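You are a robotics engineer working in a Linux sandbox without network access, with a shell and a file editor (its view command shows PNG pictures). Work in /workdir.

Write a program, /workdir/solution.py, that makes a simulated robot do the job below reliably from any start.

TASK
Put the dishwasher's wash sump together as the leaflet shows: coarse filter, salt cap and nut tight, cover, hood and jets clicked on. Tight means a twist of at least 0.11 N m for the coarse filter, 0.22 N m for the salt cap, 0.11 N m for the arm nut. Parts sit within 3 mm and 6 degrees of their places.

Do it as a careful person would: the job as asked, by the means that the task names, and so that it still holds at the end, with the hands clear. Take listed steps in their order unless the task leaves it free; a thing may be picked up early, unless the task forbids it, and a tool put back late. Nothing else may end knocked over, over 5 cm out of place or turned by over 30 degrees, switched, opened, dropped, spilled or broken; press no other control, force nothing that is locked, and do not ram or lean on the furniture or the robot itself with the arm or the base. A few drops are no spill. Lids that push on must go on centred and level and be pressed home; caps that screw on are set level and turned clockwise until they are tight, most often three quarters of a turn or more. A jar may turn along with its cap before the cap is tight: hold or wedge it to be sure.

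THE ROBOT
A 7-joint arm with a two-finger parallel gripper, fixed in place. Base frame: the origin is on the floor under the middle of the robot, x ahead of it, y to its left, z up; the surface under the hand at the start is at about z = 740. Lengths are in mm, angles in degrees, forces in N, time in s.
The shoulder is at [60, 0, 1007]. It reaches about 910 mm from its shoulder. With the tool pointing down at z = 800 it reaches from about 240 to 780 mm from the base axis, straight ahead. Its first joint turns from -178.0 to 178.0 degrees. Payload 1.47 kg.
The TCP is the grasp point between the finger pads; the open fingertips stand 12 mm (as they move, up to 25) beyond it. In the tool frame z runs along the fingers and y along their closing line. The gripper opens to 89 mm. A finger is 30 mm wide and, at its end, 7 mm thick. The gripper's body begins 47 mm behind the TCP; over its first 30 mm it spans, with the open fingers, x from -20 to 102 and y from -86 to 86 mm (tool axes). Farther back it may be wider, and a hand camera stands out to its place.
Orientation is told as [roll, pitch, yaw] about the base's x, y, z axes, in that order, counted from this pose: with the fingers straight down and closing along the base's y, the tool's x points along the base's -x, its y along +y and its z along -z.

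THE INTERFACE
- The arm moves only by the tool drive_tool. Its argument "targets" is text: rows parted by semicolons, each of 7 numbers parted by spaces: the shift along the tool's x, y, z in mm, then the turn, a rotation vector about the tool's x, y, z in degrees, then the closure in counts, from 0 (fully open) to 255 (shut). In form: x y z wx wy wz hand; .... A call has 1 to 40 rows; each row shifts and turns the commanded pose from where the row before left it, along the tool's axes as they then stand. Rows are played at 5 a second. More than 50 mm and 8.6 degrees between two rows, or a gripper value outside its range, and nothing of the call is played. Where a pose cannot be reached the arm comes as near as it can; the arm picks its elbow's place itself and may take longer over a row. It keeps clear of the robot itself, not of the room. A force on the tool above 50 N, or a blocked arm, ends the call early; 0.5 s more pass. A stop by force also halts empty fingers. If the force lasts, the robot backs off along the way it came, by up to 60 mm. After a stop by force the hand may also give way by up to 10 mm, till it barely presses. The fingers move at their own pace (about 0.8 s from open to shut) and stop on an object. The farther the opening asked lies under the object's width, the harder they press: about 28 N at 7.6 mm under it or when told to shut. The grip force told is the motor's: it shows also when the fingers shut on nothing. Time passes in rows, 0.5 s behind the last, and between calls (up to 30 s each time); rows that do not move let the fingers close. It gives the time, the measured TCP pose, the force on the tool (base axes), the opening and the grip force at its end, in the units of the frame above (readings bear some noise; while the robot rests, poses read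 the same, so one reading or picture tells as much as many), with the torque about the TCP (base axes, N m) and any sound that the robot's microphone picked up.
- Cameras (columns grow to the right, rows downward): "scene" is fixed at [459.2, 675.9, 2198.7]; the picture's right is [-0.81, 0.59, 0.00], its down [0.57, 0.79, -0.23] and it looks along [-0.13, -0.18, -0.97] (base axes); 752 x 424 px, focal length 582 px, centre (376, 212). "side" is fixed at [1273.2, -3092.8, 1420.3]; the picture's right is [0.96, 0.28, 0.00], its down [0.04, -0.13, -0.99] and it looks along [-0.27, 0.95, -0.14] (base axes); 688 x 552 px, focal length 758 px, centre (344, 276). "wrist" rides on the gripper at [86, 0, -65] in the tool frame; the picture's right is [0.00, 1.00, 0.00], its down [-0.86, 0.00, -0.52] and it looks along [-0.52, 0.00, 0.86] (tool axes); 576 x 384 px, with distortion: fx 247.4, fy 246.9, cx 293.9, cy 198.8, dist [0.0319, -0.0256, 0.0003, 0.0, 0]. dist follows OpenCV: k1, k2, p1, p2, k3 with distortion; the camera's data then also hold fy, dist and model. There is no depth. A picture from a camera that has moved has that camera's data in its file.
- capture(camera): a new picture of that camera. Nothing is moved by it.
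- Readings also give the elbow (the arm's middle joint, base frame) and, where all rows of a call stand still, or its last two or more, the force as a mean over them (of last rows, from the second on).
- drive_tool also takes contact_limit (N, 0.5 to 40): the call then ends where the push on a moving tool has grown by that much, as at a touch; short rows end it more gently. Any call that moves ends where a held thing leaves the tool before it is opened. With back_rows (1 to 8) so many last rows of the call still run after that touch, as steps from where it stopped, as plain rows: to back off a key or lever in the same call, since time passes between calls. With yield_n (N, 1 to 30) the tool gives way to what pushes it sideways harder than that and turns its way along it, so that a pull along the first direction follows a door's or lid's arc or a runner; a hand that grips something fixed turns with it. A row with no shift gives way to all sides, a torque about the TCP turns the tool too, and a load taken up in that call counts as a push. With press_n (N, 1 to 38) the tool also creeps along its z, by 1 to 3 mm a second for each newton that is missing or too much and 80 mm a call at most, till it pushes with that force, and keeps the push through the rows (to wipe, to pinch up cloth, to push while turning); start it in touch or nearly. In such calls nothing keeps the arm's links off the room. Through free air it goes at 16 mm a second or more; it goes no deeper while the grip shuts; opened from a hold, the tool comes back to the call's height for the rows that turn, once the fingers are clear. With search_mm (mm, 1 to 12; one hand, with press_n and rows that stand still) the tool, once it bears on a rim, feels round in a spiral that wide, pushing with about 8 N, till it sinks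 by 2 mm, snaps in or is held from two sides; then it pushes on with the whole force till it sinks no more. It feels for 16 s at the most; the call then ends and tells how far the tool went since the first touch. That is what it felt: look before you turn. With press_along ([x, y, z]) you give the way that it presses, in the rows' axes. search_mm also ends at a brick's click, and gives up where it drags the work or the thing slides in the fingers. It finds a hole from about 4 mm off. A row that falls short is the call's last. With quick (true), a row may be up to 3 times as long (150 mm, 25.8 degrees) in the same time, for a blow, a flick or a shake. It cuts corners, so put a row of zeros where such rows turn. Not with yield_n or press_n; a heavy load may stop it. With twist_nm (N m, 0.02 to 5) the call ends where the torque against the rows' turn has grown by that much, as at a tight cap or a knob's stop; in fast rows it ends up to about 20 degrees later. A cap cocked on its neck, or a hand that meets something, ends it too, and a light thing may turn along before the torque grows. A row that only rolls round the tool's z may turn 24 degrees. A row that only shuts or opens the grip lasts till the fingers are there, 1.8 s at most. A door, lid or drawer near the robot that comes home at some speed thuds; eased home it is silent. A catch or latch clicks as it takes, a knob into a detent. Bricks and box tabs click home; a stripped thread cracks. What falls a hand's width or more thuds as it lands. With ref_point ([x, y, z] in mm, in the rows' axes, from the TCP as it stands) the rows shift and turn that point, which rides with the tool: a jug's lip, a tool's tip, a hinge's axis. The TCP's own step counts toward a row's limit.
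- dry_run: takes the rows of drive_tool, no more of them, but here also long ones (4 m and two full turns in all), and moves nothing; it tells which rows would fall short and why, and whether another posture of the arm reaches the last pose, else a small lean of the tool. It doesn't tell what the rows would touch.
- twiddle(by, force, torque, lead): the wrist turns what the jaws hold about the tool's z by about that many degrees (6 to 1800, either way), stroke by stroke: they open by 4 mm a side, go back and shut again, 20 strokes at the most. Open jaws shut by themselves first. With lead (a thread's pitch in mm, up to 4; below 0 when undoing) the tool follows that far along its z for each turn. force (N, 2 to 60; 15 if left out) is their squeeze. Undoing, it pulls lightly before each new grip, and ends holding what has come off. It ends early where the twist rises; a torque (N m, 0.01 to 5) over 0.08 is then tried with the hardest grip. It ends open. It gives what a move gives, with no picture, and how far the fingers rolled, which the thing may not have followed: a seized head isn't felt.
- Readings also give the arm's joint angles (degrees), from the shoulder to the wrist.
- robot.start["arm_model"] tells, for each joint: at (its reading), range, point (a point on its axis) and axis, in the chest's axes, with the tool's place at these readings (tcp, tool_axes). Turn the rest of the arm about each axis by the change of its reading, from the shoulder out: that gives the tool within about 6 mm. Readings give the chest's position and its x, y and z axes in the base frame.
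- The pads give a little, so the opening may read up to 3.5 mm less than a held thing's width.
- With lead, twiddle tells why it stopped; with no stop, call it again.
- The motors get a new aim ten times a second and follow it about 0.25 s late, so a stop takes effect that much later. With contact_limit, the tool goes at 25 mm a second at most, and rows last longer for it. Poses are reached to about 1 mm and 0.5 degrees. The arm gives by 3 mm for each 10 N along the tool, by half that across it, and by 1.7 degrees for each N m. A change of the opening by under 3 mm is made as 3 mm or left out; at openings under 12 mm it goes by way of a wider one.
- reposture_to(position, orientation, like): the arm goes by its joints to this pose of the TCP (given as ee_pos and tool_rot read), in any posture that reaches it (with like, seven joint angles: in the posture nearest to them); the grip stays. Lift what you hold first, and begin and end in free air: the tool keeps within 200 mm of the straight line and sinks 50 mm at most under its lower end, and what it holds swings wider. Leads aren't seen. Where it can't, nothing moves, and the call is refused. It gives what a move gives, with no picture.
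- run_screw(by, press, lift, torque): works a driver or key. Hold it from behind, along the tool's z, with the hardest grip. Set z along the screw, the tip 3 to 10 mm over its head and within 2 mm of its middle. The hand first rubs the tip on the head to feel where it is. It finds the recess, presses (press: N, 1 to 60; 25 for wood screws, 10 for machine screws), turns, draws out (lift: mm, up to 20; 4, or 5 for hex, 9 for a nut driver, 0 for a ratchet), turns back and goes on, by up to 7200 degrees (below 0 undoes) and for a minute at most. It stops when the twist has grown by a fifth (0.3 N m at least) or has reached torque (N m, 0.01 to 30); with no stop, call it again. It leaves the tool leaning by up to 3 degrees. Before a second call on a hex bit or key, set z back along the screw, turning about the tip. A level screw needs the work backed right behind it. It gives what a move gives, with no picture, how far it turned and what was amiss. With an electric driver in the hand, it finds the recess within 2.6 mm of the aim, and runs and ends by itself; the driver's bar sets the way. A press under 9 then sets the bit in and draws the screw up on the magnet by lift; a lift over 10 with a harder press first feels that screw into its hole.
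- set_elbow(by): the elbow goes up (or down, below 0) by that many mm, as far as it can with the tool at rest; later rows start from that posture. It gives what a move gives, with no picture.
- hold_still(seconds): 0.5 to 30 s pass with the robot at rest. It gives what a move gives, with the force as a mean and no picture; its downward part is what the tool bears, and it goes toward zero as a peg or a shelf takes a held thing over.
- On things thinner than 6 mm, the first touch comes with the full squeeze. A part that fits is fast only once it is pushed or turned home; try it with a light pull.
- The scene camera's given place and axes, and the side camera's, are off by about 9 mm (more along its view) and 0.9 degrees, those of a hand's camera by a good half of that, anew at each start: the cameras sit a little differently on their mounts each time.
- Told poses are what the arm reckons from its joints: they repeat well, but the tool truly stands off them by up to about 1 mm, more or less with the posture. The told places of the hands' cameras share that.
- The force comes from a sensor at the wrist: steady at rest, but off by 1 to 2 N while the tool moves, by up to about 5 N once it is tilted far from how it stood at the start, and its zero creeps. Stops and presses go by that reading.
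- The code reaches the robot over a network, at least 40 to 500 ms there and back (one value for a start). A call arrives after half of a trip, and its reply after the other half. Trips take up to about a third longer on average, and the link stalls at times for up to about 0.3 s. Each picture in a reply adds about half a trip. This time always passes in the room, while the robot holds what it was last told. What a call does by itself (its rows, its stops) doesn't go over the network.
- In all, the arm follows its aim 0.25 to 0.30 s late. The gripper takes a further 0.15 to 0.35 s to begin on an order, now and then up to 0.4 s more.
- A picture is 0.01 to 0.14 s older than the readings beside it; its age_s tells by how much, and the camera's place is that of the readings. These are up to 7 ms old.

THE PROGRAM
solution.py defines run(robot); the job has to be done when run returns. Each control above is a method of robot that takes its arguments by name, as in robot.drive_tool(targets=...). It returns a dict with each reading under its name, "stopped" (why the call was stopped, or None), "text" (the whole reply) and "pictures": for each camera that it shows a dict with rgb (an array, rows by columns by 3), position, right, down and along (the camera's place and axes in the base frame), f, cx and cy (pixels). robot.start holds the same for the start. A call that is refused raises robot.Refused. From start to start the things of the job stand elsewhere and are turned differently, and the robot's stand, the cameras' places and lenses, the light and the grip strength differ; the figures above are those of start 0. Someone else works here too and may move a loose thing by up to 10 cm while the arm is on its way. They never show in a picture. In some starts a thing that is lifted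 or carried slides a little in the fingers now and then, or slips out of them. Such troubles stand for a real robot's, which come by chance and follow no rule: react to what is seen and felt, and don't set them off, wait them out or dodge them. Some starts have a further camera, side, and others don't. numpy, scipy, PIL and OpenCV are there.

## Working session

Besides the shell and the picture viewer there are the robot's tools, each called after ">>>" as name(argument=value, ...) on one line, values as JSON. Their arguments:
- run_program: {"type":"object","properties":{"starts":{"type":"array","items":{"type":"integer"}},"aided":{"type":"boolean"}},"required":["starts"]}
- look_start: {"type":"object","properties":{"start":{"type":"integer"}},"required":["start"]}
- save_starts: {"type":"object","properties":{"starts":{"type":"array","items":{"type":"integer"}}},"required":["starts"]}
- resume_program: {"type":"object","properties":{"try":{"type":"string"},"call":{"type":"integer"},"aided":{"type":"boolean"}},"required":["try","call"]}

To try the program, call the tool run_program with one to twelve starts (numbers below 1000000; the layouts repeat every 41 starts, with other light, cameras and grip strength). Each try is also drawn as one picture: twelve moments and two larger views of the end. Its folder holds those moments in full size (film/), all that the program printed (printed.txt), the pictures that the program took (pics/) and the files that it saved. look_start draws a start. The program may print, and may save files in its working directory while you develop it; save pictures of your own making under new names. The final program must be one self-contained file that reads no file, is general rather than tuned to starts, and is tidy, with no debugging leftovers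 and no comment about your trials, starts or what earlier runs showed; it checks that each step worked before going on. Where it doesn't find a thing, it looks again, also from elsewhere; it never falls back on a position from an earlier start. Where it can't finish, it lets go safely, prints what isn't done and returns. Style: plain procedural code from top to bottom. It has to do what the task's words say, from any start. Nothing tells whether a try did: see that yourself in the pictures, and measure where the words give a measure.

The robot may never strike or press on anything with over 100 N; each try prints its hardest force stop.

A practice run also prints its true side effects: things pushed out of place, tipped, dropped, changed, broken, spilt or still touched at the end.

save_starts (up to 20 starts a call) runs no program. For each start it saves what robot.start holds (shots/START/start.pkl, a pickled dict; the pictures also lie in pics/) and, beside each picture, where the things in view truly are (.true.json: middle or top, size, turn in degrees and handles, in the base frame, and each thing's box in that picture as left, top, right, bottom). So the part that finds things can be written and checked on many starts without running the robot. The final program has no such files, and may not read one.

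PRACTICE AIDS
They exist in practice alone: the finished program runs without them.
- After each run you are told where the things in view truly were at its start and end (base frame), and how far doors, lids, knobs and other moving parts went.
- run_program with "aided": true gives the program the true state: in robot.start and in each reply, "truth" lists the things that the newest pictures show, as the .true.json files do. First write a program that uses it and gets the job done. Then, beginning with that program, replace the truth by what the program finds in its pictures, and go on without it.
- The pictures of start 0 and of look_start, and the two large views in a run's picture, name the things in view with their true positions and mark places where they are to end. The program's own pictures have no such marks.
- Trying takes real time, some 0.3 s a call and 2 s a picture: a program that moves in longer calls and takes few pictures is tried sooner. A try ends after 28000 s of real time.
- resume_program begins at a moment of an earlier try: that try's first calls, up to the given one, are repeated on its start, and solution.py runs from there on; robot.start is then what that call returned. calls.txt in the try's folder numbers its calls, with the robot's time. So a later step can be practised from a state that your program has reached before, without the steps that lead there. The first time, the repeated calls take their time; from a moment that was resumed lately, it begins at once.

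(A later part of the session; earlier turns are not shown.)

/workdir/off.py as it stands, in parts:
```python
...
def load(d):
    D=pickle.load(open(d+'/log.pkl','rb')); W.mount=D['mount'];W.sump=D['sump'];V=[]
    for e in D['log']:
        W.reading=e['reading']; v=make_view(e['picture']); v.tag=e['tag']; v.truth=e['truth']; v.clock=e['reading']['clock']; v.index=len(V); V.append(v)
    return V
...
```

```bash
cd /workdir && cat src/c_camera.py src/d_sump.py src/e_plan.py src/dev.py
```

```text
# ---------------------------------------------------------------- the hand camera

def make_view(picture):
    """A picture with the pose that it was taken from and its colour gradients."""
    position, axes = measured_pose()
    u, _, vt = np.linalg.svd(np.array([picture["right"], picture["down"], picture["along"]], float))
    view = SimpleNamespace(
        told_axes=u @ vt, told_place=np.array(picture["position"], float), tcp=position, tool=axes,
        focal=np.array([picture["f"], picture["fy"]]), centre=np.array([picture["cx"], picture["cy"]]),
        dist=np.array(picture["dist"], float), opening=W.reading["width"], rgb=picture["rgb"])
    view.tone = cv2.GaussianBlur(np.sqrt(view.rgb.astype(np.float32) + 5), (0, 0), 0.7)
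    view.gx, view.gy = cv2.Scharr(view.tone, -1, 1, 0) / 32, cv2.Scharr(view.tone, -1, 0, 1) / 32
    return view


def look():
    return make_view(W.robot.capture(camera="wrist")["pictures"]["wrist"])


def camera(view, mount=None):
    """The camera's true axes (rows) and place; mount is its error: three turns, three shifts."""
    mount = W.mount if mount is None else mount
    turn = cv2.Rodrigues(np.radians(mount[:3]))[0]
    return turn @ view.told_axes, view.told_place + view.told_axes.T @ mount[3:]


def project(view, points, mount=None):
    axes, place = camera(view, mount)
    local = (points - place) @ axes.T
    flat = local[..., :2] / np.maximum(local[..., 2:], 1.0)
    r2 = np.minimum((flat ** 2).sum(-1, keepdims=True), 2.5)
    k1, k2, p1 = view.dist[:3]
    bent = flat * (1 + k1 * r2 + k2 * r2 ** 2 + 2 * p1 * flat[..., 1:]) + p1 * r2 * np.array([0, 1])
    return bent * view.focal + view.centre


def sample(image, pixels):
    flat = pixels.reshape(-1, pixels.shape[-2], 2).astype(np.float32)
    values = cv2.remap(image, flat[..., 0], flat[..., 1], cv2.INTER_LINEAR, borderMode=cv2.BORDER_REPLICATE)
    return values.reshape(pixels.shape[:-1] + image.shape[2:])


def finger_mask(view):
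    """1 where the picture shows the room, 0 on the fingers and at the border."""
    if not hasattr(view, "clear"):
        view.clear = np.zeros(view.rgb.shape[:2], np.float32)
        view.clear[3:-3, 3:-3] = 1
        half, tip = view.opening / 2, tip_length(view.opening)
        for side in (-1, 1):
            for x, y0, y1, z0, z1 in ((15.5, -0.8, 8.5, tip + 0.8, tip - 45), (16, 0, 14, tip - 12, tip - 45),
                                      (19, 0, 24, tip - 30, tip - 60), (21, 6, 38, tip - 45, tip - 80)):
                corners = np.array([[a, side * (half + b), c] for a in (-x, x) for b in (y0, y1) for c in (z0, z1)])
                pixels = project(view, view.tcp + corners @ view.tool.T)
                cv2.fillConvexPoly(view.clear, cv2.convexHull(np.round(pixels).astype(np.int32)), 0)
    return view.clear


def pose_to_see(target, distance, heading, lean):
    """Where the TCP has to be for the camera to look at the target from that distance."""
    local = np.array([86.0, 0.0, -65.0]) + distance * np.array([-0.518, 0.0, 0.856])
    return np.asarray(target, float) - tool_axes(heading, lean) @ local


def find_edges(view, points, tangents, outward, sign, span):
    """The strongest edge across each projected model point, within span pixels.

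    sign is +1 where the picture gets brighter outward, -1 where it gets darker, 0 for any change.
    Returns the edge pixels, their normals and their strengths (0 where there is none)."""
    pixels = project(view, points)
    along = project(view, points + 0.1 * tangents) - pixels
    normals = along[:, ::-1] * [1, -1] / (np.linalg.norm(along, axis=1, keepdims=True) + 1e-9)
    normals *= np.where(((project(view, points + 0.1 * outward) - pixels) * normals).sum(1) < 0, -1, 1)[:, None]
    steps = np.arange(-span, span + 0.01, 0.25)
    line = pixels[:, None] + steps[:, None] * normals[:, None]
    slope = sample(view.gx, line) * normals[:, None, :1] + sample(view.gy, line) * normals[:, None, 1:]
    sign = np.broadcast_to(sign, len(points))[:, None]
    slope = np.where(sign == 0, np.sqrt((slope ** 2).mean(-1)), sign * slope.mean(-1))
    best, peak = slope.argmax(1), slope.max(1)
    weights = np.maximum(0, slope - 0.7 * peak[:, None]) * (abs(steps - steps[best][:, None]) < 1.6)
    offset = (weights * steps).sum(1) / (weights.sum(1) + 1e-9)
    valid = (best > 0) & (best < len(steps) - 1) & (peak > 0.1) & (sample(finger_mask(view), line).min(1) > 0.5)
    return pixels + offset[:, None] * normals, normals, peak * valid


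# ---------------------------------------------------------------- the sump

def on_sump(u, v, z=0.0, sump=None):
    """A point of the sump's frame in the base frame; sump is x, y, table height and turn."""
    sump = W.sump if sump is None else sump
    u, v, z = (np.asarray(a, float)[..., None] for a in (u, v, z))
    return sump[:3] + u * direction(sump[3]) + v * direction(sump[3] + 90) + z * UP


def in_sump(point):
    offset = np.asarray(point, float) - W.sump[:3]
    return np.stack([offset @ direction(W.sump[3]), offset @ direction(W.sump[3] + 90), offset[..., 2]], -1)


def circle_response(view, grid, radius, cell):
    """How well a circle that is darker inside fits at each point of a level grid."""
    pixels = project(view, grid)
    grey = cv2.GaussianBlur(sample(view.tone.mean(2), pixels), (0, 0), 0.6)
    gx, gy = cv2.Scharr(grey, -1, 1, 0) / 32, cv2.Scharr(grey, -1, 0, 1) / 32
    weight = (sample(finger_mask(view), pixels) > 0.5) / (np.hypot(gx, gy) + 0.25)
    size = int(radius / cell) + 3
    y, x = np.mgrid[-size:size + 1, -size:size + 1]
    distance = np.hypot(x, y) + 1e-6
    ring = np.exp(-0.5 * ((distance - radius / cell) / 0.6) ** 2)
    ring /= ring.sum()
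    return (cv2.filter2D(gx * weight, -1, ring * x / distance) + cv2.filter2D(gy * weight, -1, ring * y / distance))


def detect_sump(view):
    """The best place for the pattern of the sump's four rims in one picture, and its score."""
    cell = 2.0
    corner = np.array([-100.0, -500.0])
    grid = np.stack(np.meshgrid(corner[0] + cell * np.arange(500), corner[1] + cell * np.arange(700), [0.0]), -1)[:, :, 0]
    rims = [BOSSES[name] for name in ("bowl", "pump", "valve", "salt")]
    maps = [circle_response(view, grid + (TABLE_Z + z) * UP, r, cell).astype(np.float32) for _, _, z, r in rims]
    maps = [cv2.dilate(m, np.ones((2, 2), np.uint8)) for m in maps]
    best = (-1.0, None)
    for turn in np.arange(-180.0, 180.0, 2.0):
        total = 0
        for (u, v, _, _), response in zip(rims, maps):
            dx, dy, _ = (u * direction(turn) + v * direction(turn + 90)) / cell
            total = total + cv2.warpAffine(response, np.array([[1, 0, -dx], [0, 1, -dy]]), response.shape[::-1])
        row, column = np.unravel_index(total.argmax(), total.shape)
        if total[row, column] / 4 > best[0]:
            best = (total[row, column] / 4, np.array([*grid[row, column, :2], TABLE_Z, turn]))
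    return best


def rim_points(names, sump):
    """Points round the named rims, with their tangents, outward directions and edge signs."""
    angles = np.arange(0, 360, 7.5)
    outward = np.tile(np.column_stack([np.cos(np.radians(angles)), np.sin(np.radians(angles)), 0 * angles]), (len(names), 1))
    u, v, z, radius = np.repeat([BOSSES[name] for name in names], len(angles), axis=0).T
    signs = np.repeat([name != "tower" for name in names], len(angles)).astype(int)
    return on_sump(u, v, z, sump) + radius[:, None] * outward, np.cross(UP, outward), outward, signs


def calibrate(views, spans):
    """Fit the camera's mount and the sump's pose to the rims; returns the share of edges that agree."""
    names = list(BOSSES)
    for span in spans:
        points, tangents, outward, signs = rim_points(names, W.sump)
        edges = [find_edges(view, points, tangents, outward, signs, span) for view in views]

        def errors(x):
            model = rim_points(names, x[6:])[0]
            parts = [((project(view, model, x[:6]) - pixels) * normals).sum(1)[strength > 0]
                     for view, (pixels, normals, strength) in zip(views, edges)]
            return np.concatenate(parts + [x[:3] / 1.5, x[3:6] / 15, [(x[8] - TABLE_Z) / 1.5]])

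        fit = least_squares(errors, np.r_[W.mount, W.sump], loss="cauchy", f_scale=max(0.4, span / 6), max_nfev=15)
        W.mount, W.sump = fit.x[:6], fit.x[6:]
    return (abs(fit.fun) < 0.6).sum() / (len(views) * len(points))


def find_sump():
    """Look over the table from above until the sump shows."""
    first = bearing(W.position)
    reposture(SHOULDER + 400 * direction(first) + 70 * UP, first, 31, like=[first, 0, 0, 120, 0, 30, 0])
    set_opening(4)
    best = (-1.0, None)
    for distance, angle in ((450, 25), (450, -10), (450, 55), (350, 10), (550, 40), (400, -45), (400, 85)):
        move(SHOULDER + distance * direction(angle) + 50 * UP, angle, 31)
        view = look()
        best = max(best, detect_sump(view), key=lambda found: found[0])
        note("sump score", best)
        if best[0] > 0.45:
            return best[1]
    raise Failure("the sump was not found")


def measure_sump():
    """Walk round the sump to learn its pose and how the camera truly sits on the hand."""
    W.sump = find_sump()
    views = []
    for swing, lean, distance in ((0, 31, 230), (50, 10, 240), (100, -12, 240), (150, 0, 260), (75, 31, 200),
                                  (-25, 10, 260), (-75, 31, 200), (-150, 0, 240), (-100, -12, 240), (-50, 20, 300)):
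        heading = bearing(W.sump) + swing
        move(pose_to_see(on_sump(0, -10, 45), distance, heading, lean), heading, lean)
        views.append(look())
    guesses = [detect_sump(view) for view in views]
    W.guesses = guesses
    W.sump = align_views(views, guesses)
    agreement = calibrate(views, (3, 2, 1.5, 1.5))
    note("sump", W.sump.round(2), "mount", W.mount.round(2), "agreement", agreement)
    if agreement < 0.4:
        raise Failure("the sump's rims could not be measured")
    return views


def align_views(views, guesses):
    """A first mount and sump pose that explain where each picture puts the sump."""
    rims = np.array(list(BOSSES.values())).T[:3]
    seen = [(view, project(view, on_sump(*rims, sump))) for view, (score, sump) in zip(views, guesses)
            if score > 0.3 and np.linalg.norm(sump[:2] - W.sump[:2]) < 40 and abs(wrap(sump[3] - W.sump[3])) < 12]
    if len(seen) < 4:
        raise Failure("the sump was lost from sight")

    def errors(x):
        parts = [(project(view, on_sump(*rims, x[6:]), x[:6]) - pixels).ravel() for view, pixels in seen]
        return np.concatenate(parts + [x[:3] / 0.3, x[3:6] / 2, [(x[8] - TABLE_Z) * 3]])

    fit = least_squares(errors, np.r_[W.mount, W.sump], loss="soft_l1")
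    W.mount = fit.x[:6]
    return fit.x[6:]


def survey():
    """Pictures from above of the whole work area."""
    views = []
    for u, v in ((-110, -250), (90, -250), (90, 0), (90, 260), (-110, 260), (-110, 0)):
        move(pose_to_see(on_sump(u, v), 300, W.sump[3], 31), W.sump[3], 31)
        views.append(look())
    return views

# ---------------------------------------------------------------- keeping clear of things

def column(centre, radius, top):
    """Points on the side and the top of an upright cylinder that stands on the table."""
    angles = np.linspace(0, 2 * np.pi, max(8, int(radius)), endpoint=False)
    ring = np.column_stack([np.cos(angles), np.sin(angles), 0 * angles])
    foot = np.array([centre[0], centre[1], W.sump[2]])
    side = [foot + radius * ring + z * UP for z in np.arange(top, 0, -10.0)]
    return np.concatenate(side + [foot + radius / 2 * ring[::2] + top * UP])


def block(u0, u1, v0, v1, top, spacing=10.0):
    """Points on a block that stands on the table, square to the sump."""
    u, v, z = np.meshgrid(*(np.linspace(a, b, int(abs(b - a) / spacing) + 2) for a, b in ((u0, u1), (v0, v1), (0, top))))
    skin = (u == u0) | (u == u1) | (v == v0) | (v == v1) | (z == top)
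    return on_sump(u[skin], v[skin], z[skin])


def sump_points():
    shapes = [("bowl", 50, 43), ("pump", 27, 33), ("valve", 14, 31), ("salt", 27, 43),
              ("tower", 13.5, 84), ("tower", 7, 105), ("tower", 4.5, 118)]
    return np.concatenate([block(-73, 73, -108, 108, 12), block(33, 57, -132, 132, 8)]
                          + [column(on_sump(*BOSSES[name][:2]), radius, top) for name, radius, top in shapes])


def hand_boxes(opening):
    """The hand as boxes in the tool's frame, on the +y side: lowest and highest corners."""
    y, tip = opening / 2, tip_length(opening)
    return np.array([[[-15.5, y, tip - 41], [15.5, y + 7.5, tip]],
                     [[-9, y, tip - 41], [9, y + 14, tip - 9]],
                     [[-17, y, tip - 60], [17, y + 24, tip - 41]],
                     [[-20, 0, -77], [20, y + 42, tip - 55]],
                     [[-20, 0, -110], [102, 52, -47]],
                     [[-48, 0, -260], [48, 62, -77]]])


def clearance(points, position, axes, openings):
    """The least distance between the hand, at any of these openings, and the points."""
    local = (points - position) @ axes
    local[:, 1] = abs(local[:, 1])
    boxes = np.concatenate([hand_boxes(opening) for opening in openings])
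    outside = np.maximum(boxes[:, None, 0] - local, local - boxes[:, None, 1])
    return (np.linalg.norm(np.maximum(outside, 0), axis=2) + np.minimum(outside.max(2), 0)).min(initial=99.0)


def reach_margin(position, axes):
    """By how much the arm could still stretch with the tool in this pose."""
    offset = position - 247 * axes[:, 2] - SHOULDER
    along = offset @ axes[:, 2]
    return 649 - np.hypot(along, np.linalg.norm(offset - along * axes[:, 2]) - 76)

import pickle
LOG = []
def note(*a): print('[%.0f]' % W.reading['clock'], *a)
def show(tag=''):
    r=W.reading; print(tag,'t=%.1f'%r['clock'],r['ee_pos'],r['tool_rot'],'F',r['wrist_force'],'T',r['torque'],'w',r['width'],r['gripper_force'],'stop:',r['stopped'],{k:v for k,v in r.items() if k not in('clock','ee_pos','tool_rot','wrist_force','torque','width','gripper_force','stopped','text','pictures','joint angles','elbow','chest position','chest axes','truth','arm_model') and not k.startswith('joints allow')})
def look():
    r = W.robot.capture(camera="wrist")
    v = make_view(r["pictures"]["wrist"])
    W.truth = r.get('truth')
    LOG.append(dict(picture=r["pictures"]["wrist"], reading={k:W.reading[k] for k in ('ee_pos','tool_rot','width','clock','joint angles')}, truth=r.get('truth'), tag=getattr(W,'tag','')))
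    v.index = len(LOG)-1
    return v
def dump(**kw):
    pickle.dump(dict(log=LOG, mount=W.mount, sump=getattr(W,'sump',None), **kw), open('log.pkl','wb'))
def begin(robot):
    W.robot, W.reading, W.closure, W.mount = robot, robot.start, 0, np.zeros(6)
    W.position, W.axes = measured_pose()
    LOG.clear()
```

```bash
cd /workdir && cat x1.py prof.py off.py sh.py e15.py
```

```text
def setup3(robot):
    begin(robot)
    W.sump=np.array([453.57, 59.82, 740.05, 0.1]); W.mount=np.array([0.181, 0.17, 0.234, 2.851, -6.064, -5.397])
    W.closure=counts(robot.start['width']+1)
TR={'fine filter':(505,311,47,46),'filter plate':(326,304,98,19),'pump impeller':(432,370,33,34),'pump seal':(590,-213,53,13),'check valve':(270,-271,18,32),
'salt seal':(506,-206,51,13),'bearing ring':(431,-200,29,13),'spray arm':(286,47,43,24),'coarse filter':(565,226,53,48),'pump cover':(624,340,52,26),'valve hood':(370,-147,33,29),
'salt cap':(573,-87,52,20),'arm nut':(449,-271,28,18),'j1':(338,9,15,16),'j2':(265,-150,15,16),'j3':(403,-89,15,16)}
def tcp_for(xy,tipz,w): return np.array([xy[0],xy[1],W.sump[2]+tipz+tip_length(w)])
def best_heading(name,p,ops,extra=[]):
    pts=[sump_points()]+[column(t[:2],t[2]/2,t[3]) for n,t in TR.items() if n!=name]+extra
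    pts+=[column((286-0.035*d*-1,47-d),15,24) for d in range(-135,136,15)] if 'spray arm' in TR and name!='spray arm' else []
    pts+=[block(-58,142,-510,-375,111),block(190,300,-190,290,150,20)]
    pts=np.concatenate(pts); pts=pts[np.linalg.norm(pts[:,:2]-p[:2],axis=1)<140]
    hs=bearing(p)+np.arange(-150,151,10)
    c=[min(clearance(pts,p,tool_axes(h),ops),12)-abs(h-bearing(p))/100 for h in hs]
    note(name,'heading',hs[np.argmax(c)].round(),'clear',np.max(c).round(1))
    return hs[np.argmax(c)]
def hover(p,h,z=200):
    move([*W.position[:2],max(W.position[2],740+z)]); move([p[0],p[1],740+z],h,0); reposture([p[0],p[1],740+z],h,0)
def pick(name,tipz,w,margin=14,close=0,h=None):
    p=tcp_for(TR[name],tipz,w)
    if h is None: h=best_heading(name,p,[w,w+margin])
    W.closure=counts(w+margin); hover(p,h)
    move(p+25*UP); s=move(p,step=5,contact_limit=5)
    W.tag=name+' before'; look()
    set_opening(close); drive([(W.position,W.axes)]*2); show('grip '+name)
    move(p+25*UP,step=8); move([*p[:2],940]); W.tag=name+' held'; look(); 
    TR.pop(name); W.below=p[2]-W.sump[2]
def feel(bottom_from,bottom_to,fmax=6,step=1.0):
    move([*W.position[:2],W.sump[2]+bottom_from+W.below],step=15)
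    W.reading=W.robot.hold_still(seconds=0.5); f0=np.array(W.reading['wrist_force']); W.tag='over'; look(); out=[]
    z=bottom_from
    while z>bottom_to:
        z-=step; drive([(np.array([*W.position[:2],W.sump[2]+z+W.below]),W.axes)]*2)
        f=np.array(W.reading['wrist_force'])-f0
        out.append('%.1f:%s'%(W.reading['ee_pos'][2]-W.sump[2]-W.below,','.join('%.0f'%x for x in f[:2])+',%.1f'%f[2]))
        if 'heard' in W.reading: out.append('HEARD %s'%W.reading['heard'])
        if abs(f[2])>fmax or W.reading['stopped']: break
    print(' '.join(out),W.reading['stopped'])
def release(w):
    set_opening(w); move(W.position+30*UP,step=10); move([*W.position[:2],900]); W.tag='after'; look()
def tr(*names):
    for t in W.truth or []:
        if t['name'] in names: print('   truth',t['name'],in_sump(t['centre']).round(1),t['foot_top_z'],'tilt',t['tilt'],'yaw',t['yaw'])
def over(boss,h):
    p=on_sump(*BOSSES[boss][:2]); hover(p,h+W.sump[3])
def strokes(h0,h1,w,twist,n=8,press=3):
    for k in range(n):
        hs=np.linspace(h0,h1,int(abs(h1-h0)/5)+1)[1:]
        s=drive([(W.position,tool_axes(h+W.sump[3])) for h in hs],twist_nm=twist,press_n=press)
        W.position,W.axes=measured_pose(); show('stroke'); W.tag='stroke'; look()
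        if s: break
        set_opening(w+9); move(W.position,h0+W.sump[3],0); set_opening(0); drive([(W.position,W.axes)]*2)
def strokes(h0,h1,w,twist,n=8,press=3,pitch=3):
    z=W.position[2]; xy=W.position[:2].copy()
    for k in range(n):
        hs=np.linspace(h0,h1,int(abs(h1-h0)/5)+1)[1:]
        s=drive([(np.array([*xy,z-pitch*abs(h-h0)/360]),tool_axes(h+W.sump[3])) for h in hs],twist_nm=twist)
        z-=pitch*abs(h1-h0)/360
        if s: W.position,W.axes=measured_pose()
        show('stroke'); W.tag='stroke'; look()
        if s: break
        set_opening(w+9); move([*xy,z],h0+W.sump[3],0); set_opening(0); drive([(W.position,W.axes)]*2)
exec(open('off.py').read())
PROF={
'fine filter':[(20.3,0),(23.5,0),(23.5,46),(20.3,46)],
'filter plate':[(24.3,4),(44,4),(44,0),(45,0),(45,4),(49,4),(49,7),(27.5,7),(27.5,19),(24.3,19)],
'coarse filter':[(16.5,0),(19.5,0),(19.5,36),(26.5,36),(26.5,46.5),(25,48),(16.5,48)],
'check valve':[(0,0),(8.8,0),(8.8,18),(5.7,21),(5.7,32),(0,32)],
'pump impeller':[(2,0),(16.5,0),(16.5,2),(6.8,2),(6.8,34),(0,34)],
'pump seal':[(22.3,0),(26.5,0),(26.5,4),(22.3,4)],
'valve hood':[(13.3,0),(16.3,0),(16.3,26),(14,29),(0,29),(0,26),(13.3,26)],
'pump cover':[(22,0),(26,0),(26,23),(24,26),(0,26),(0,23),(22,23)],
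'salt seal':[(21.5,0),(25.5,0),(25.5,4),(21.5,4)],
'salt cap':[(22,0),(26,0),(26,18),(24.5,20),(0,20),(0,17),(22,17)],
'bearing ring':[(7.2,0),(14.5,0),(14.5,4),(7.2,4)],
'spray arm':[(7.2,0),(21.5,0),(21.5,18),(7.2,18)],
'arm nut':[(4,0),(13.8,0),(13.8,15),(12,18),(0,18),(0,14),(4,14)],
'spray jet':[(4.7,0),(7.8,0),(7.8,12),(4,16),(1.8,16),(1.8,10),(4.7,10)]}
def solid(profile):
    m=np.zeros((260,260),np.uint8); cv2.fillPoly(m,[np.round((np.array(profile)+[0,2])*4*16).astype(np.int32)],1,shift=4); m[:,:2]=m[:,2:3]
    return cv2.erode(m,np.ones((3,3),np.uint8))
def outline_idx(profile,eye):
    """eye in the part's frame. returns (vertex a, vertex b, share, angle, is_circle)"""
    P=np.array(profile,float); out=[]
    for i,(r,z) in enumerate(P):
        if r>0:
            for a in np.linspace(0,2*np.pi,int(np.clip(2.5*r,16,60)),endpoint=False): out.append((i,i,0,a,1))
        j=(i+1)%len(P); dr,dz=P[j]-P[i]
        if dz>3 and r>0:
            c=(dz*r+dr*(eye[2]-z))/(dz*np.hypot(*eye[:2])+1e-9)
            if abs(c)<1:
                for s in (-1,1):
                    for t in np.linspace(0,1,int(dz/2.5)+2)[1:-1]: out.append((i,j,t,np.arctan2(eye[1],eye[0])+s*np.arccos(c),0))
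    out=np.array(out); p,t,o=pts(P,out)
    d=eye-p; d/=np.linalg.norm(d,axis=1,keepdims=True); ray=p[:,None]+d[:,None]*np.arange(0.7,90,1.0)[:,None]
    m=solid(profile); hid=m[np.clip(((ray[...,2]+2)*4+.5).astype(int),0,259),np.clip((np.hypot(ray[...,0],ray[...,1])*4+.5).astype(int),0,259)].any(1)
    return out[~hid]
def pts(P,idx):
    i,j=idx[:,0].astype(int),idx[:,1].astype(int); rz=P[i]+idx[:,2:3]*(P[j]-P[i]); a=idx[:,3]; o=np.column_stack([np.cos(a),np.sin(a),0*a])
    d=P[j]-P[i]; t=np.where(idx[:,4:]>0,np.cross(UP,o),d[:,:1]*o+d[:,1:]*UP)
    return rz[:,:1]*o+rz[:,1:]*UP,t/np.linalg.norm(t,axis=1,keepdims=True),o
FOOT={t['name']:np.array([*t['centre'][:2],t['foot_top_z'][0]],float) for t in json.load(open('shots/3/pics/000_scene.true.json'))['things'][::-1]}
def overlay(v,name,foot,profile,k=3.2,half=62):
    c=project(v,foot+max(z for r,z in profile)/2*UP); x0,y0=int(c[0])-half,int(c[1])-half
    I=cv2.warpAffine(v.rgb[...,::-1],np.array([[k,0,-k*x0],[0,k,-k*y0]],float),(int(2*half*k),)*2,flags=cv2.INTER_CUBIC); I=(255*(I/255)**0.65).astype(np.uint8)
    p=pts(np.array(profile,float),outline_idx(profile,camera(v)[1]-foot))[0]
    for q in project(v,foot+p): cv2.circle(I,tuple(np.round((q-[x0,y0])*k*16).astype(int)),14,(0,0,255) if 'seal' not in name else (255,255,0),-1,cv2.LINE_AA,4)
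    return I
if __name__=='__main__':
    ims=[];lab=[]
    for r,tags in (('009',['fine filter before','filter plate before','coarse filter before']),('010',['check valve before','pump impeller before','seal 58']),('012',['valve hood before','pump cover before']),('013',['salt cap before']),('014',['bearing ring before','spray arm before','arm nut before']),('018',['j1 before'])):
        V=load('runs/%s_start3'%r)
        for t in tags:
            v=[v for v in V if v.tag==t][0]; n={'seal 58':'pump seal','j1 before':'spray jet'}.get(t,t[:-7])
            f=FOOT[n]+([2,-1,0] if n=='bearing ring' else 0)
            ims.append(overlay(v,n,f,PROF[n],*((1.9,104) if 'plate' in n else (2.6,76)))); lab.append(n)
    mont(ims,'v/a.png',5,1,lab)
import glob,pickle,json,sys,time
exec(''.join(open(f).read() for f in sorted(glob.glob('/workdir/src/[a-y]_*.py'))))
exec(open('/workdir/src/dev.py').read())
from mont import mont
def load(d):
    D=pickle.load(open(d+'/log.pkl','rb')); W.mount=D['mount'];W.sump=D['sump'];V=[]
    for e in D['log']:
        W.reading=e['reading']; v=make_view(e['picture']); v.tag=e['tag']; v.truth=e['truth']; v.clock=e['reading']['clock']; v.index=len(V); V.append(v)
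    return V
def back(v,px,z):
    axes,place=camera(v); K=np.array([[v.focal[0],0,v.centre[0]],[0,v.focal[1],v.centre[1]],[0,0,1]])
    n=cv2.undistortPoints(np.array([[px]],float),K,v.dist)[0,0]; d=np.r_[n,1]@axes
    return place+d*(W.sump[2]+z-place[2])/d[2]
import sys,pickle,cv2
from mont import mont
d=sys.argv[1]; D=pickle.load(open(d+'/log.pkl','rb'))['log']
sel=sys.argv[2] if len(sys.argv)>2 else ''
idx=[i for i,e in enumerate(D) if any(s in e['tag'] for s in sel.split(','))] if not sel[:1].isdigit() else eval('list(range(%s))'%sel.replace(':',',')) if ':' in sel else [int(x) for x in sel.split(',')]
idx=[i for i in idx if i<len(D)]
full=len(sys.argv)>3
ims=[D[i]['picture']['rgb'][...,::-1].copy() if full else D[i]['picture']['rgb'][110:384,150:440,::-1].copy() for i in idx]
mont(ims,'v/a.png',3 if full else 6,1.0,['%d %s'%(i,D[i]['tag']) for i in idx])
def run(robot):
    begin(robot)
    T=[t for t in robot.start['truth']]
    try:
        W.tag='cal'; measure_sump(); set_opening(88)
        W.tag='survey'; survey()
        for e in LOG:
            for t in e['truth'] or []:
                if not any(t['name']==s['name'] and np.linalg.norm(np.subtract(t['centre'],s['centre']))<5 for s in T): T.append(t)
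        T=[t for t in T if max(t['size'][:2])<100 and 'prong' not in t['name'] and 'hoop' not in t['name'] or t['name']=='spray arm']
        pts=np.concatenate([sump_points(),block(-58,142,-510,-375,111),block(175,300,-200,300,100,15),block(230,300,-200,300,265,15),block(-200,300,390,400,400,20)]+[column(t['centre'],min(t['size'][:2])/2,t['foot_top_z'][1]-740) for t in T])
        targets=[(t['name'],np.array([*t['centre'][:2],t['foot_top_z'][1]])) for t in T]+[(n,on_sump(*b[:3])) for n,b in BOSSES.items()]
        set_opening(80)
        for name,c in targets:
            W.tag='close '+name
            for sw in (-130,0,130):
                h=bearing(c)+sw; A=tool_axes(h)
                for d in range(30,140,10):
                    p=c+d*UP+(1.0*(d+65)-86)*direction(h)
                    if clearance(pts,p,A,[80])>14 and reach_margin(p,A)>15 and reach(p)>230: break
                else: continue
                move([*W.position[:2],max(W.position[2],900)]); move([*p[:2],max(900,p[2])],h,0); move(p); look()
    finally: dump(things=T)
```

View /workdir/start0/pics/000_scene.png

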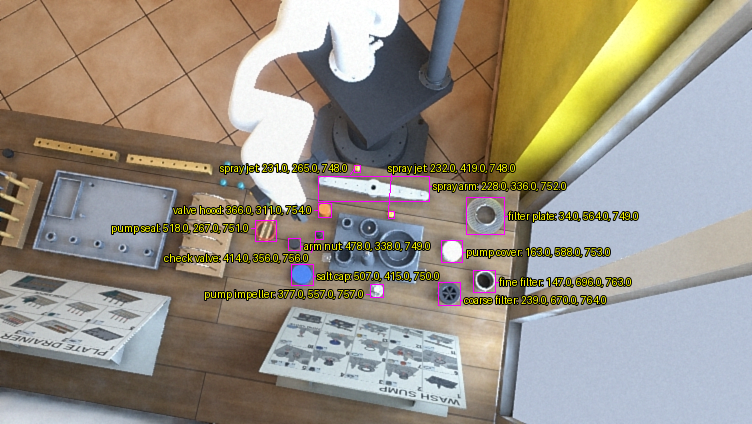

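```bash
cd /workdir && ls runs && cat mont.py && python - <<'E'
import json
for t in json.load(open('shots/3/pics/000_scene.true.json'))['things']: print({k:v for k,v in t.items() if k!='box'})
E
python sh.py runs/008_start0 survey full; cat ba2.py
```

```text
003_start3
004_start14
005_start3
006_start3
007_start3
008_start0
008_start1
008_start10
008_start11
008_start2
008_start3
008_start4
008_start5
008_start6
008_start7
008_start8
008_start9
009_start3
010_start3
011_start3
012_start3
013_start3
014_start3
015_start3
016_start3
017_start3
018_start3
019_start20
019_start3
import sys, cv2, numpy as np
def mont(files, out, cols=3, scale=1.0, labels=None):
    ims=[cv2.imread(f) if isinstance(f,str) else f for f in files]
    h=max(i.shape[0] for i in ims); w=max(i.shape[1] for i in ims)
    rows=(len(ims)+cols-1)//cols
    M=np.zeros((rows*h,cols*w,3),np.uint8)
    for k,i in enumerate(ims):
        i=i.copy()
        lab=labels[k] if labels else (files[k][-22:] if isinstance(files[k],str) else str(k))
        cv2.putText(i,lab,(3,14),0,0.45,(0,0,0),3);cv2.putText(i,lab,(3,14),0,0.45,(0,255,255),1)
        M[k//cols*h:k//cols*h+i.shape[0],k%cols*w:k%cols*w+i.shape[1]]=i
    if scale!=1: M=cv2.resize(M,None,fx=scale,fy=scale,interpolation=cv2.INTER_CUBIC if scale>1 else cv2.INTER_AREA)
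    cv2.imwrite(out,M)
if __name__=='__main__':
    mont(sys.argv[4:],sys.argv[1],int(sys.argv[2]),float(sys.argv[3]))
{'name': 'fine filter', 'centre': [505.0, 311.0, 763.0], 'size': [47.0, 47.0, 46.0], 'yaw': -55.0, 'tilt': 0, 'foot_top_z': [740.0, 786.0]}
{'name': 'filter plate', 'centre': [326.0, 304.0, 749.0], 'size': [98.0, 98.0, 19.0], 'yaw': -65.0, 'tilt': 0, 'foot_top_z': [740.0, 759.0]}
{'name': 'pump impeller', 'centre': [432.0, 370.0, 757.0], 'size': [33.0, 33.0, 34.0], 'yaw': -79.0, 'tilt': 0, 'foot_top_z': [740.0, 774.0]}
{'name': 'pump seal', 'centre': [590.0, -213.0, 751.0], 'size': [53.0, 53.0, 4.0], 'yaw': -95.0, 'tilt': 0, 'foot_top_z': [749.0, 753.0]}
{'name': 'check valve', 'centre': [270.0, -271.0, 756.0], 'size': [18.0, 18.0, 32.0], 'yaw': -31.0, 'tilt': 0, 'foot_top_z': [740.0, 772.0]}
{'name': 'salt seal', 'centre': [506.0, -206.0, 751.0], 'size': [51.0, 51.0, 4.0], 'yaw': -95.0, 'tilt': 0, 'foot_top_z': [749.0, 753.0]}
{'name': 'bearing ring', 'centre': [431.0, -200.0, 751.0], 'size': [29.0, 29.0, 4.0], 'yaw': -95.0, 'tilt': 0, 'foot_top_z': [749.0, 753.0]}
{'name': 'spray arm', 'centre': [286.0, 47.0, 752.0], 'size': [292.0, 43.0, 24.0], 'yaw': -88.0, 'tilt': 0, 'foot_top_z': [740.0, 764.0]}
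{'name': 'coarse filter', 'centre': [565.0, 226.0, 764.0], 'size': [53.0, 53.0, 48.0], 'yaw': -146.0, 'tilt': 0, 'foot_top_z': [740.0, 788.0]}
{'name': 'pump cover', 'centre': [624.0, 340.0, 753.0], 'size': [52.0, 52.0, 26.0], 'yaw': 133.0, 'tilt': 0, 'foot_top_z': [740.0, 766.0]}
{'name': 'valve hood', 'centre': [370.0, -147.0, 754.0], 'size': [33.0, 33.0, 29.0], 'yaw': -148.0, 'tilt': 0, 'foot_top_z': [740.0, 769.0]}
{'name': 'salt cap', 'centre': [573.0, -87.0, 750.0], 'size': [52.0, 52.0, 20.0], 'yaw': -105.0, 'tilt': 0, 'foot_top_z': [740.0, 760.0]}
{'name': 'arm nut', 'centre': [449.0, -271.0, 749.0], 'size': [28.0, 28.0, 18.0], 'yaw': 22.0, 'tilt': 0, 'foot_top_z': [740.0, 758.0]}
{'name': 'spray jet', 'centre': [338.0, 9.0, 748.0], 'size': [15.0, 15.0, 16.0], 'yaw': 106.0, 'tilt': 0, 'foot_top_z': [740.0, 756.0]}
{'name': 'spray jet', 'centre': [265.0, -150.0, 748.0], 'size': [15.0, 15.0, 16.0], 'yaw': -167.0, 'tilt': 0, 'foot_top_z': [740.0, 756.0]}
{'name': 'spray jet', 'centre': [403.0, -89.0, 748.0], 'size': [15.0, 15.0, 16.0], 'yaw': -168.0, 'tilt': 0, 'foot_top_z': [740.0, 756.0]}
exec(open('prof.py').read().split("if __name__")[0])
from scipy.sparse import lil_matrix
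PROF.update({
'filter plate':[(24.3,4),(49,4),(49,7),(27.5,7),(27.5,19),(24.3,19)],
'coarse filter':[(16.5,0),(19.5,0),(19.5,36),(26.5,36),(26.5,47.5),(16.5,48)],
'salt cap':[(22,0),(26,0),(26,18.5),(25,20),(0,20),(0,17),(22,17)],
'spray arm':[(7.2,0),(7.5,0),(7.5,14),(21.5,14),(21.5,18),(7.2,18)]})
runs=['runs/019_start3','runs/019_start20']; R=[]
for r in runs:
    V=load(r); T=pickle.load(open(r+'/log.pkl','rb'))['things']; R.append(dict(V=V,T=T,mount=W.mount.copy(),sump=W.sump.copy()))
names=list(PROF); x0=[]; sig=[]
def add(v,s):
    v=np.ravel(v).astype(float); i=len(x0); x0.extend(v); sig.extend(np.broadcast_to(s,v.shape)); return np.arange(i,i+len(v))
IP={n:add(PROF[n],np.ravel([[0.7 if r>0 else 1e-3,0.15 if z==0 else 0.25 if z==max(b for a,b in PROF[n]) else 1.0] for r,z in PROF[n]])) for n in names}
IB=add([[*b[:2],round(b[2]+0.2),b[3]] for b in BOSSES.values()],np.tile([0.5,0.5,0.5,1],5))
for r in R:
    r['im']=add(r['mount'],[1,1,1,10,10,10]); r['is']=add(r['sump'][[0,1,3]],[5,5,1]); r['it']=[add([*t['centre'][:2],t['foot_top_z'][0]],[0.6,0.6,0.03 if t['foot_top_z'][0]==740 else 0.2]) for t in r['T']]
x0=np.array(x0);sig=np.array(sig);x=x0.copy()
def model(x,o):
    if o['kind']=='part': p,t,w=pts(x[IP[o['n']]].reshape(-1,2),o['idx']); return p+x[o['it']],t,w,0
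    global BOSSES
    BOSSES=dict(zip(BOSSES,x[IB].reshape(-1,4))); s=x[o['r']['is']]
    return rim_points(list(BOSSES),np.array([s[0],s[1],740,s[2]]))
for it,span in enumerate((2.5,2,1.5,1.5)):
    O=[]
    for r in R:
        W.mount=x[r['im']]
        for v in r['V']:
            obs=[]
            if v.tag=='cal' or v.tag[6:] in BOSSES: obs.append(dict(kind='sump',dep=np.r_[IB,r['is']]))
            for t,i in zip(r['T'],r['it']):
                if v.tag=='close '+t['name'] and np.linalg.norm(camera(v)[1]-x[i])<230 and np.linalg.norm(project(v,x[i])-[290,240])<60:
                    obs.append(dict(kind='part',n=t['name'],it=i,idx=outline_idx(x[IP[t['name']]].reshape(-1,2),camera(v)[1]-x[i]),dep=np.r_[IP[t['name']],i]))
            for o in obs:
                o.update(v=v,r=r); px,nr,st=find_edges(v,*model(x,o),span); o['ok']=st>0.2; o['px']=px[o['ok']];o['nr']=nr[o['ok']]; O.append(o)
    def res1(x,o): return ((project(o['v'],model(x,o)[0][o['ok']],x[o['r']['im']])-o['px'])*o['nr']).sum(1)
    for k in range(2):
        H=np.diag(1/sig**2); g=(x-x0)/sig**2
        for o in O:
            e=res1(x,o); dep=np.r_[o['dep'],o['r']['im']]; J=np.zeros((len(e),len(dep)))
            for c,d in enumerate(dep): y=x.copy();y[d]+=0.01;J[:,c]=(res1(y,o)-e)/0.01
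            w=1/(1+(e/0.4)**2)/1.0**2; H[np.ix_(dep,dep)]+=J.T@(J*w[:,None]); g[dep]+=J.T@(e*w); o['e']=e
        x-=np.linalg.solve(H,g)
    print(span,len(O),np.median(abs(np.concatenate([o['e'] for o in O]))).round(3))
np.set_printoptions(suppress=True,linewidth=200)
for n in names: print(repr(n),':',[tuple(a) for a in x[IP[n]].reshape(-1,2).round(1).tolist()], np.median(abs(np.concatenate([o['e'] for o in O if o.get('n')==n] or [[0]]))).round(2))
print(x[IB].reshape(-1,4).round(2))
for r in R:
    print(x[r['im']].round(2),r['mount'].round(2),x[r['is']].round(2),r['sump'].round(2)); D=np.array([x[i]-x0[i] for i in r['it']]); print(D.mean(0).round(2),D.std(0).round(2))
pickle.dump((x,IP,IB,[{k:r[k] for k in('im','is','it')} for r in R]),open('ba2.pkl','wb'))
ims=[];lab=[]
for n in names:
    for o in [o for o in O if o.get('n')==n][1:5:3]:
        W.mount=x[o['r']['im']]; ims.append(overlay(o['v'],n,x[o['it']],x[IP[n]].reshape(-1,2),*((1.6,86) if 'plate' in n else (2.5,55) if PROF[n][1][0]>17 else (4,34)))); lab.append(n)
mont(ims,'v/a.png',7,1,lab)
```

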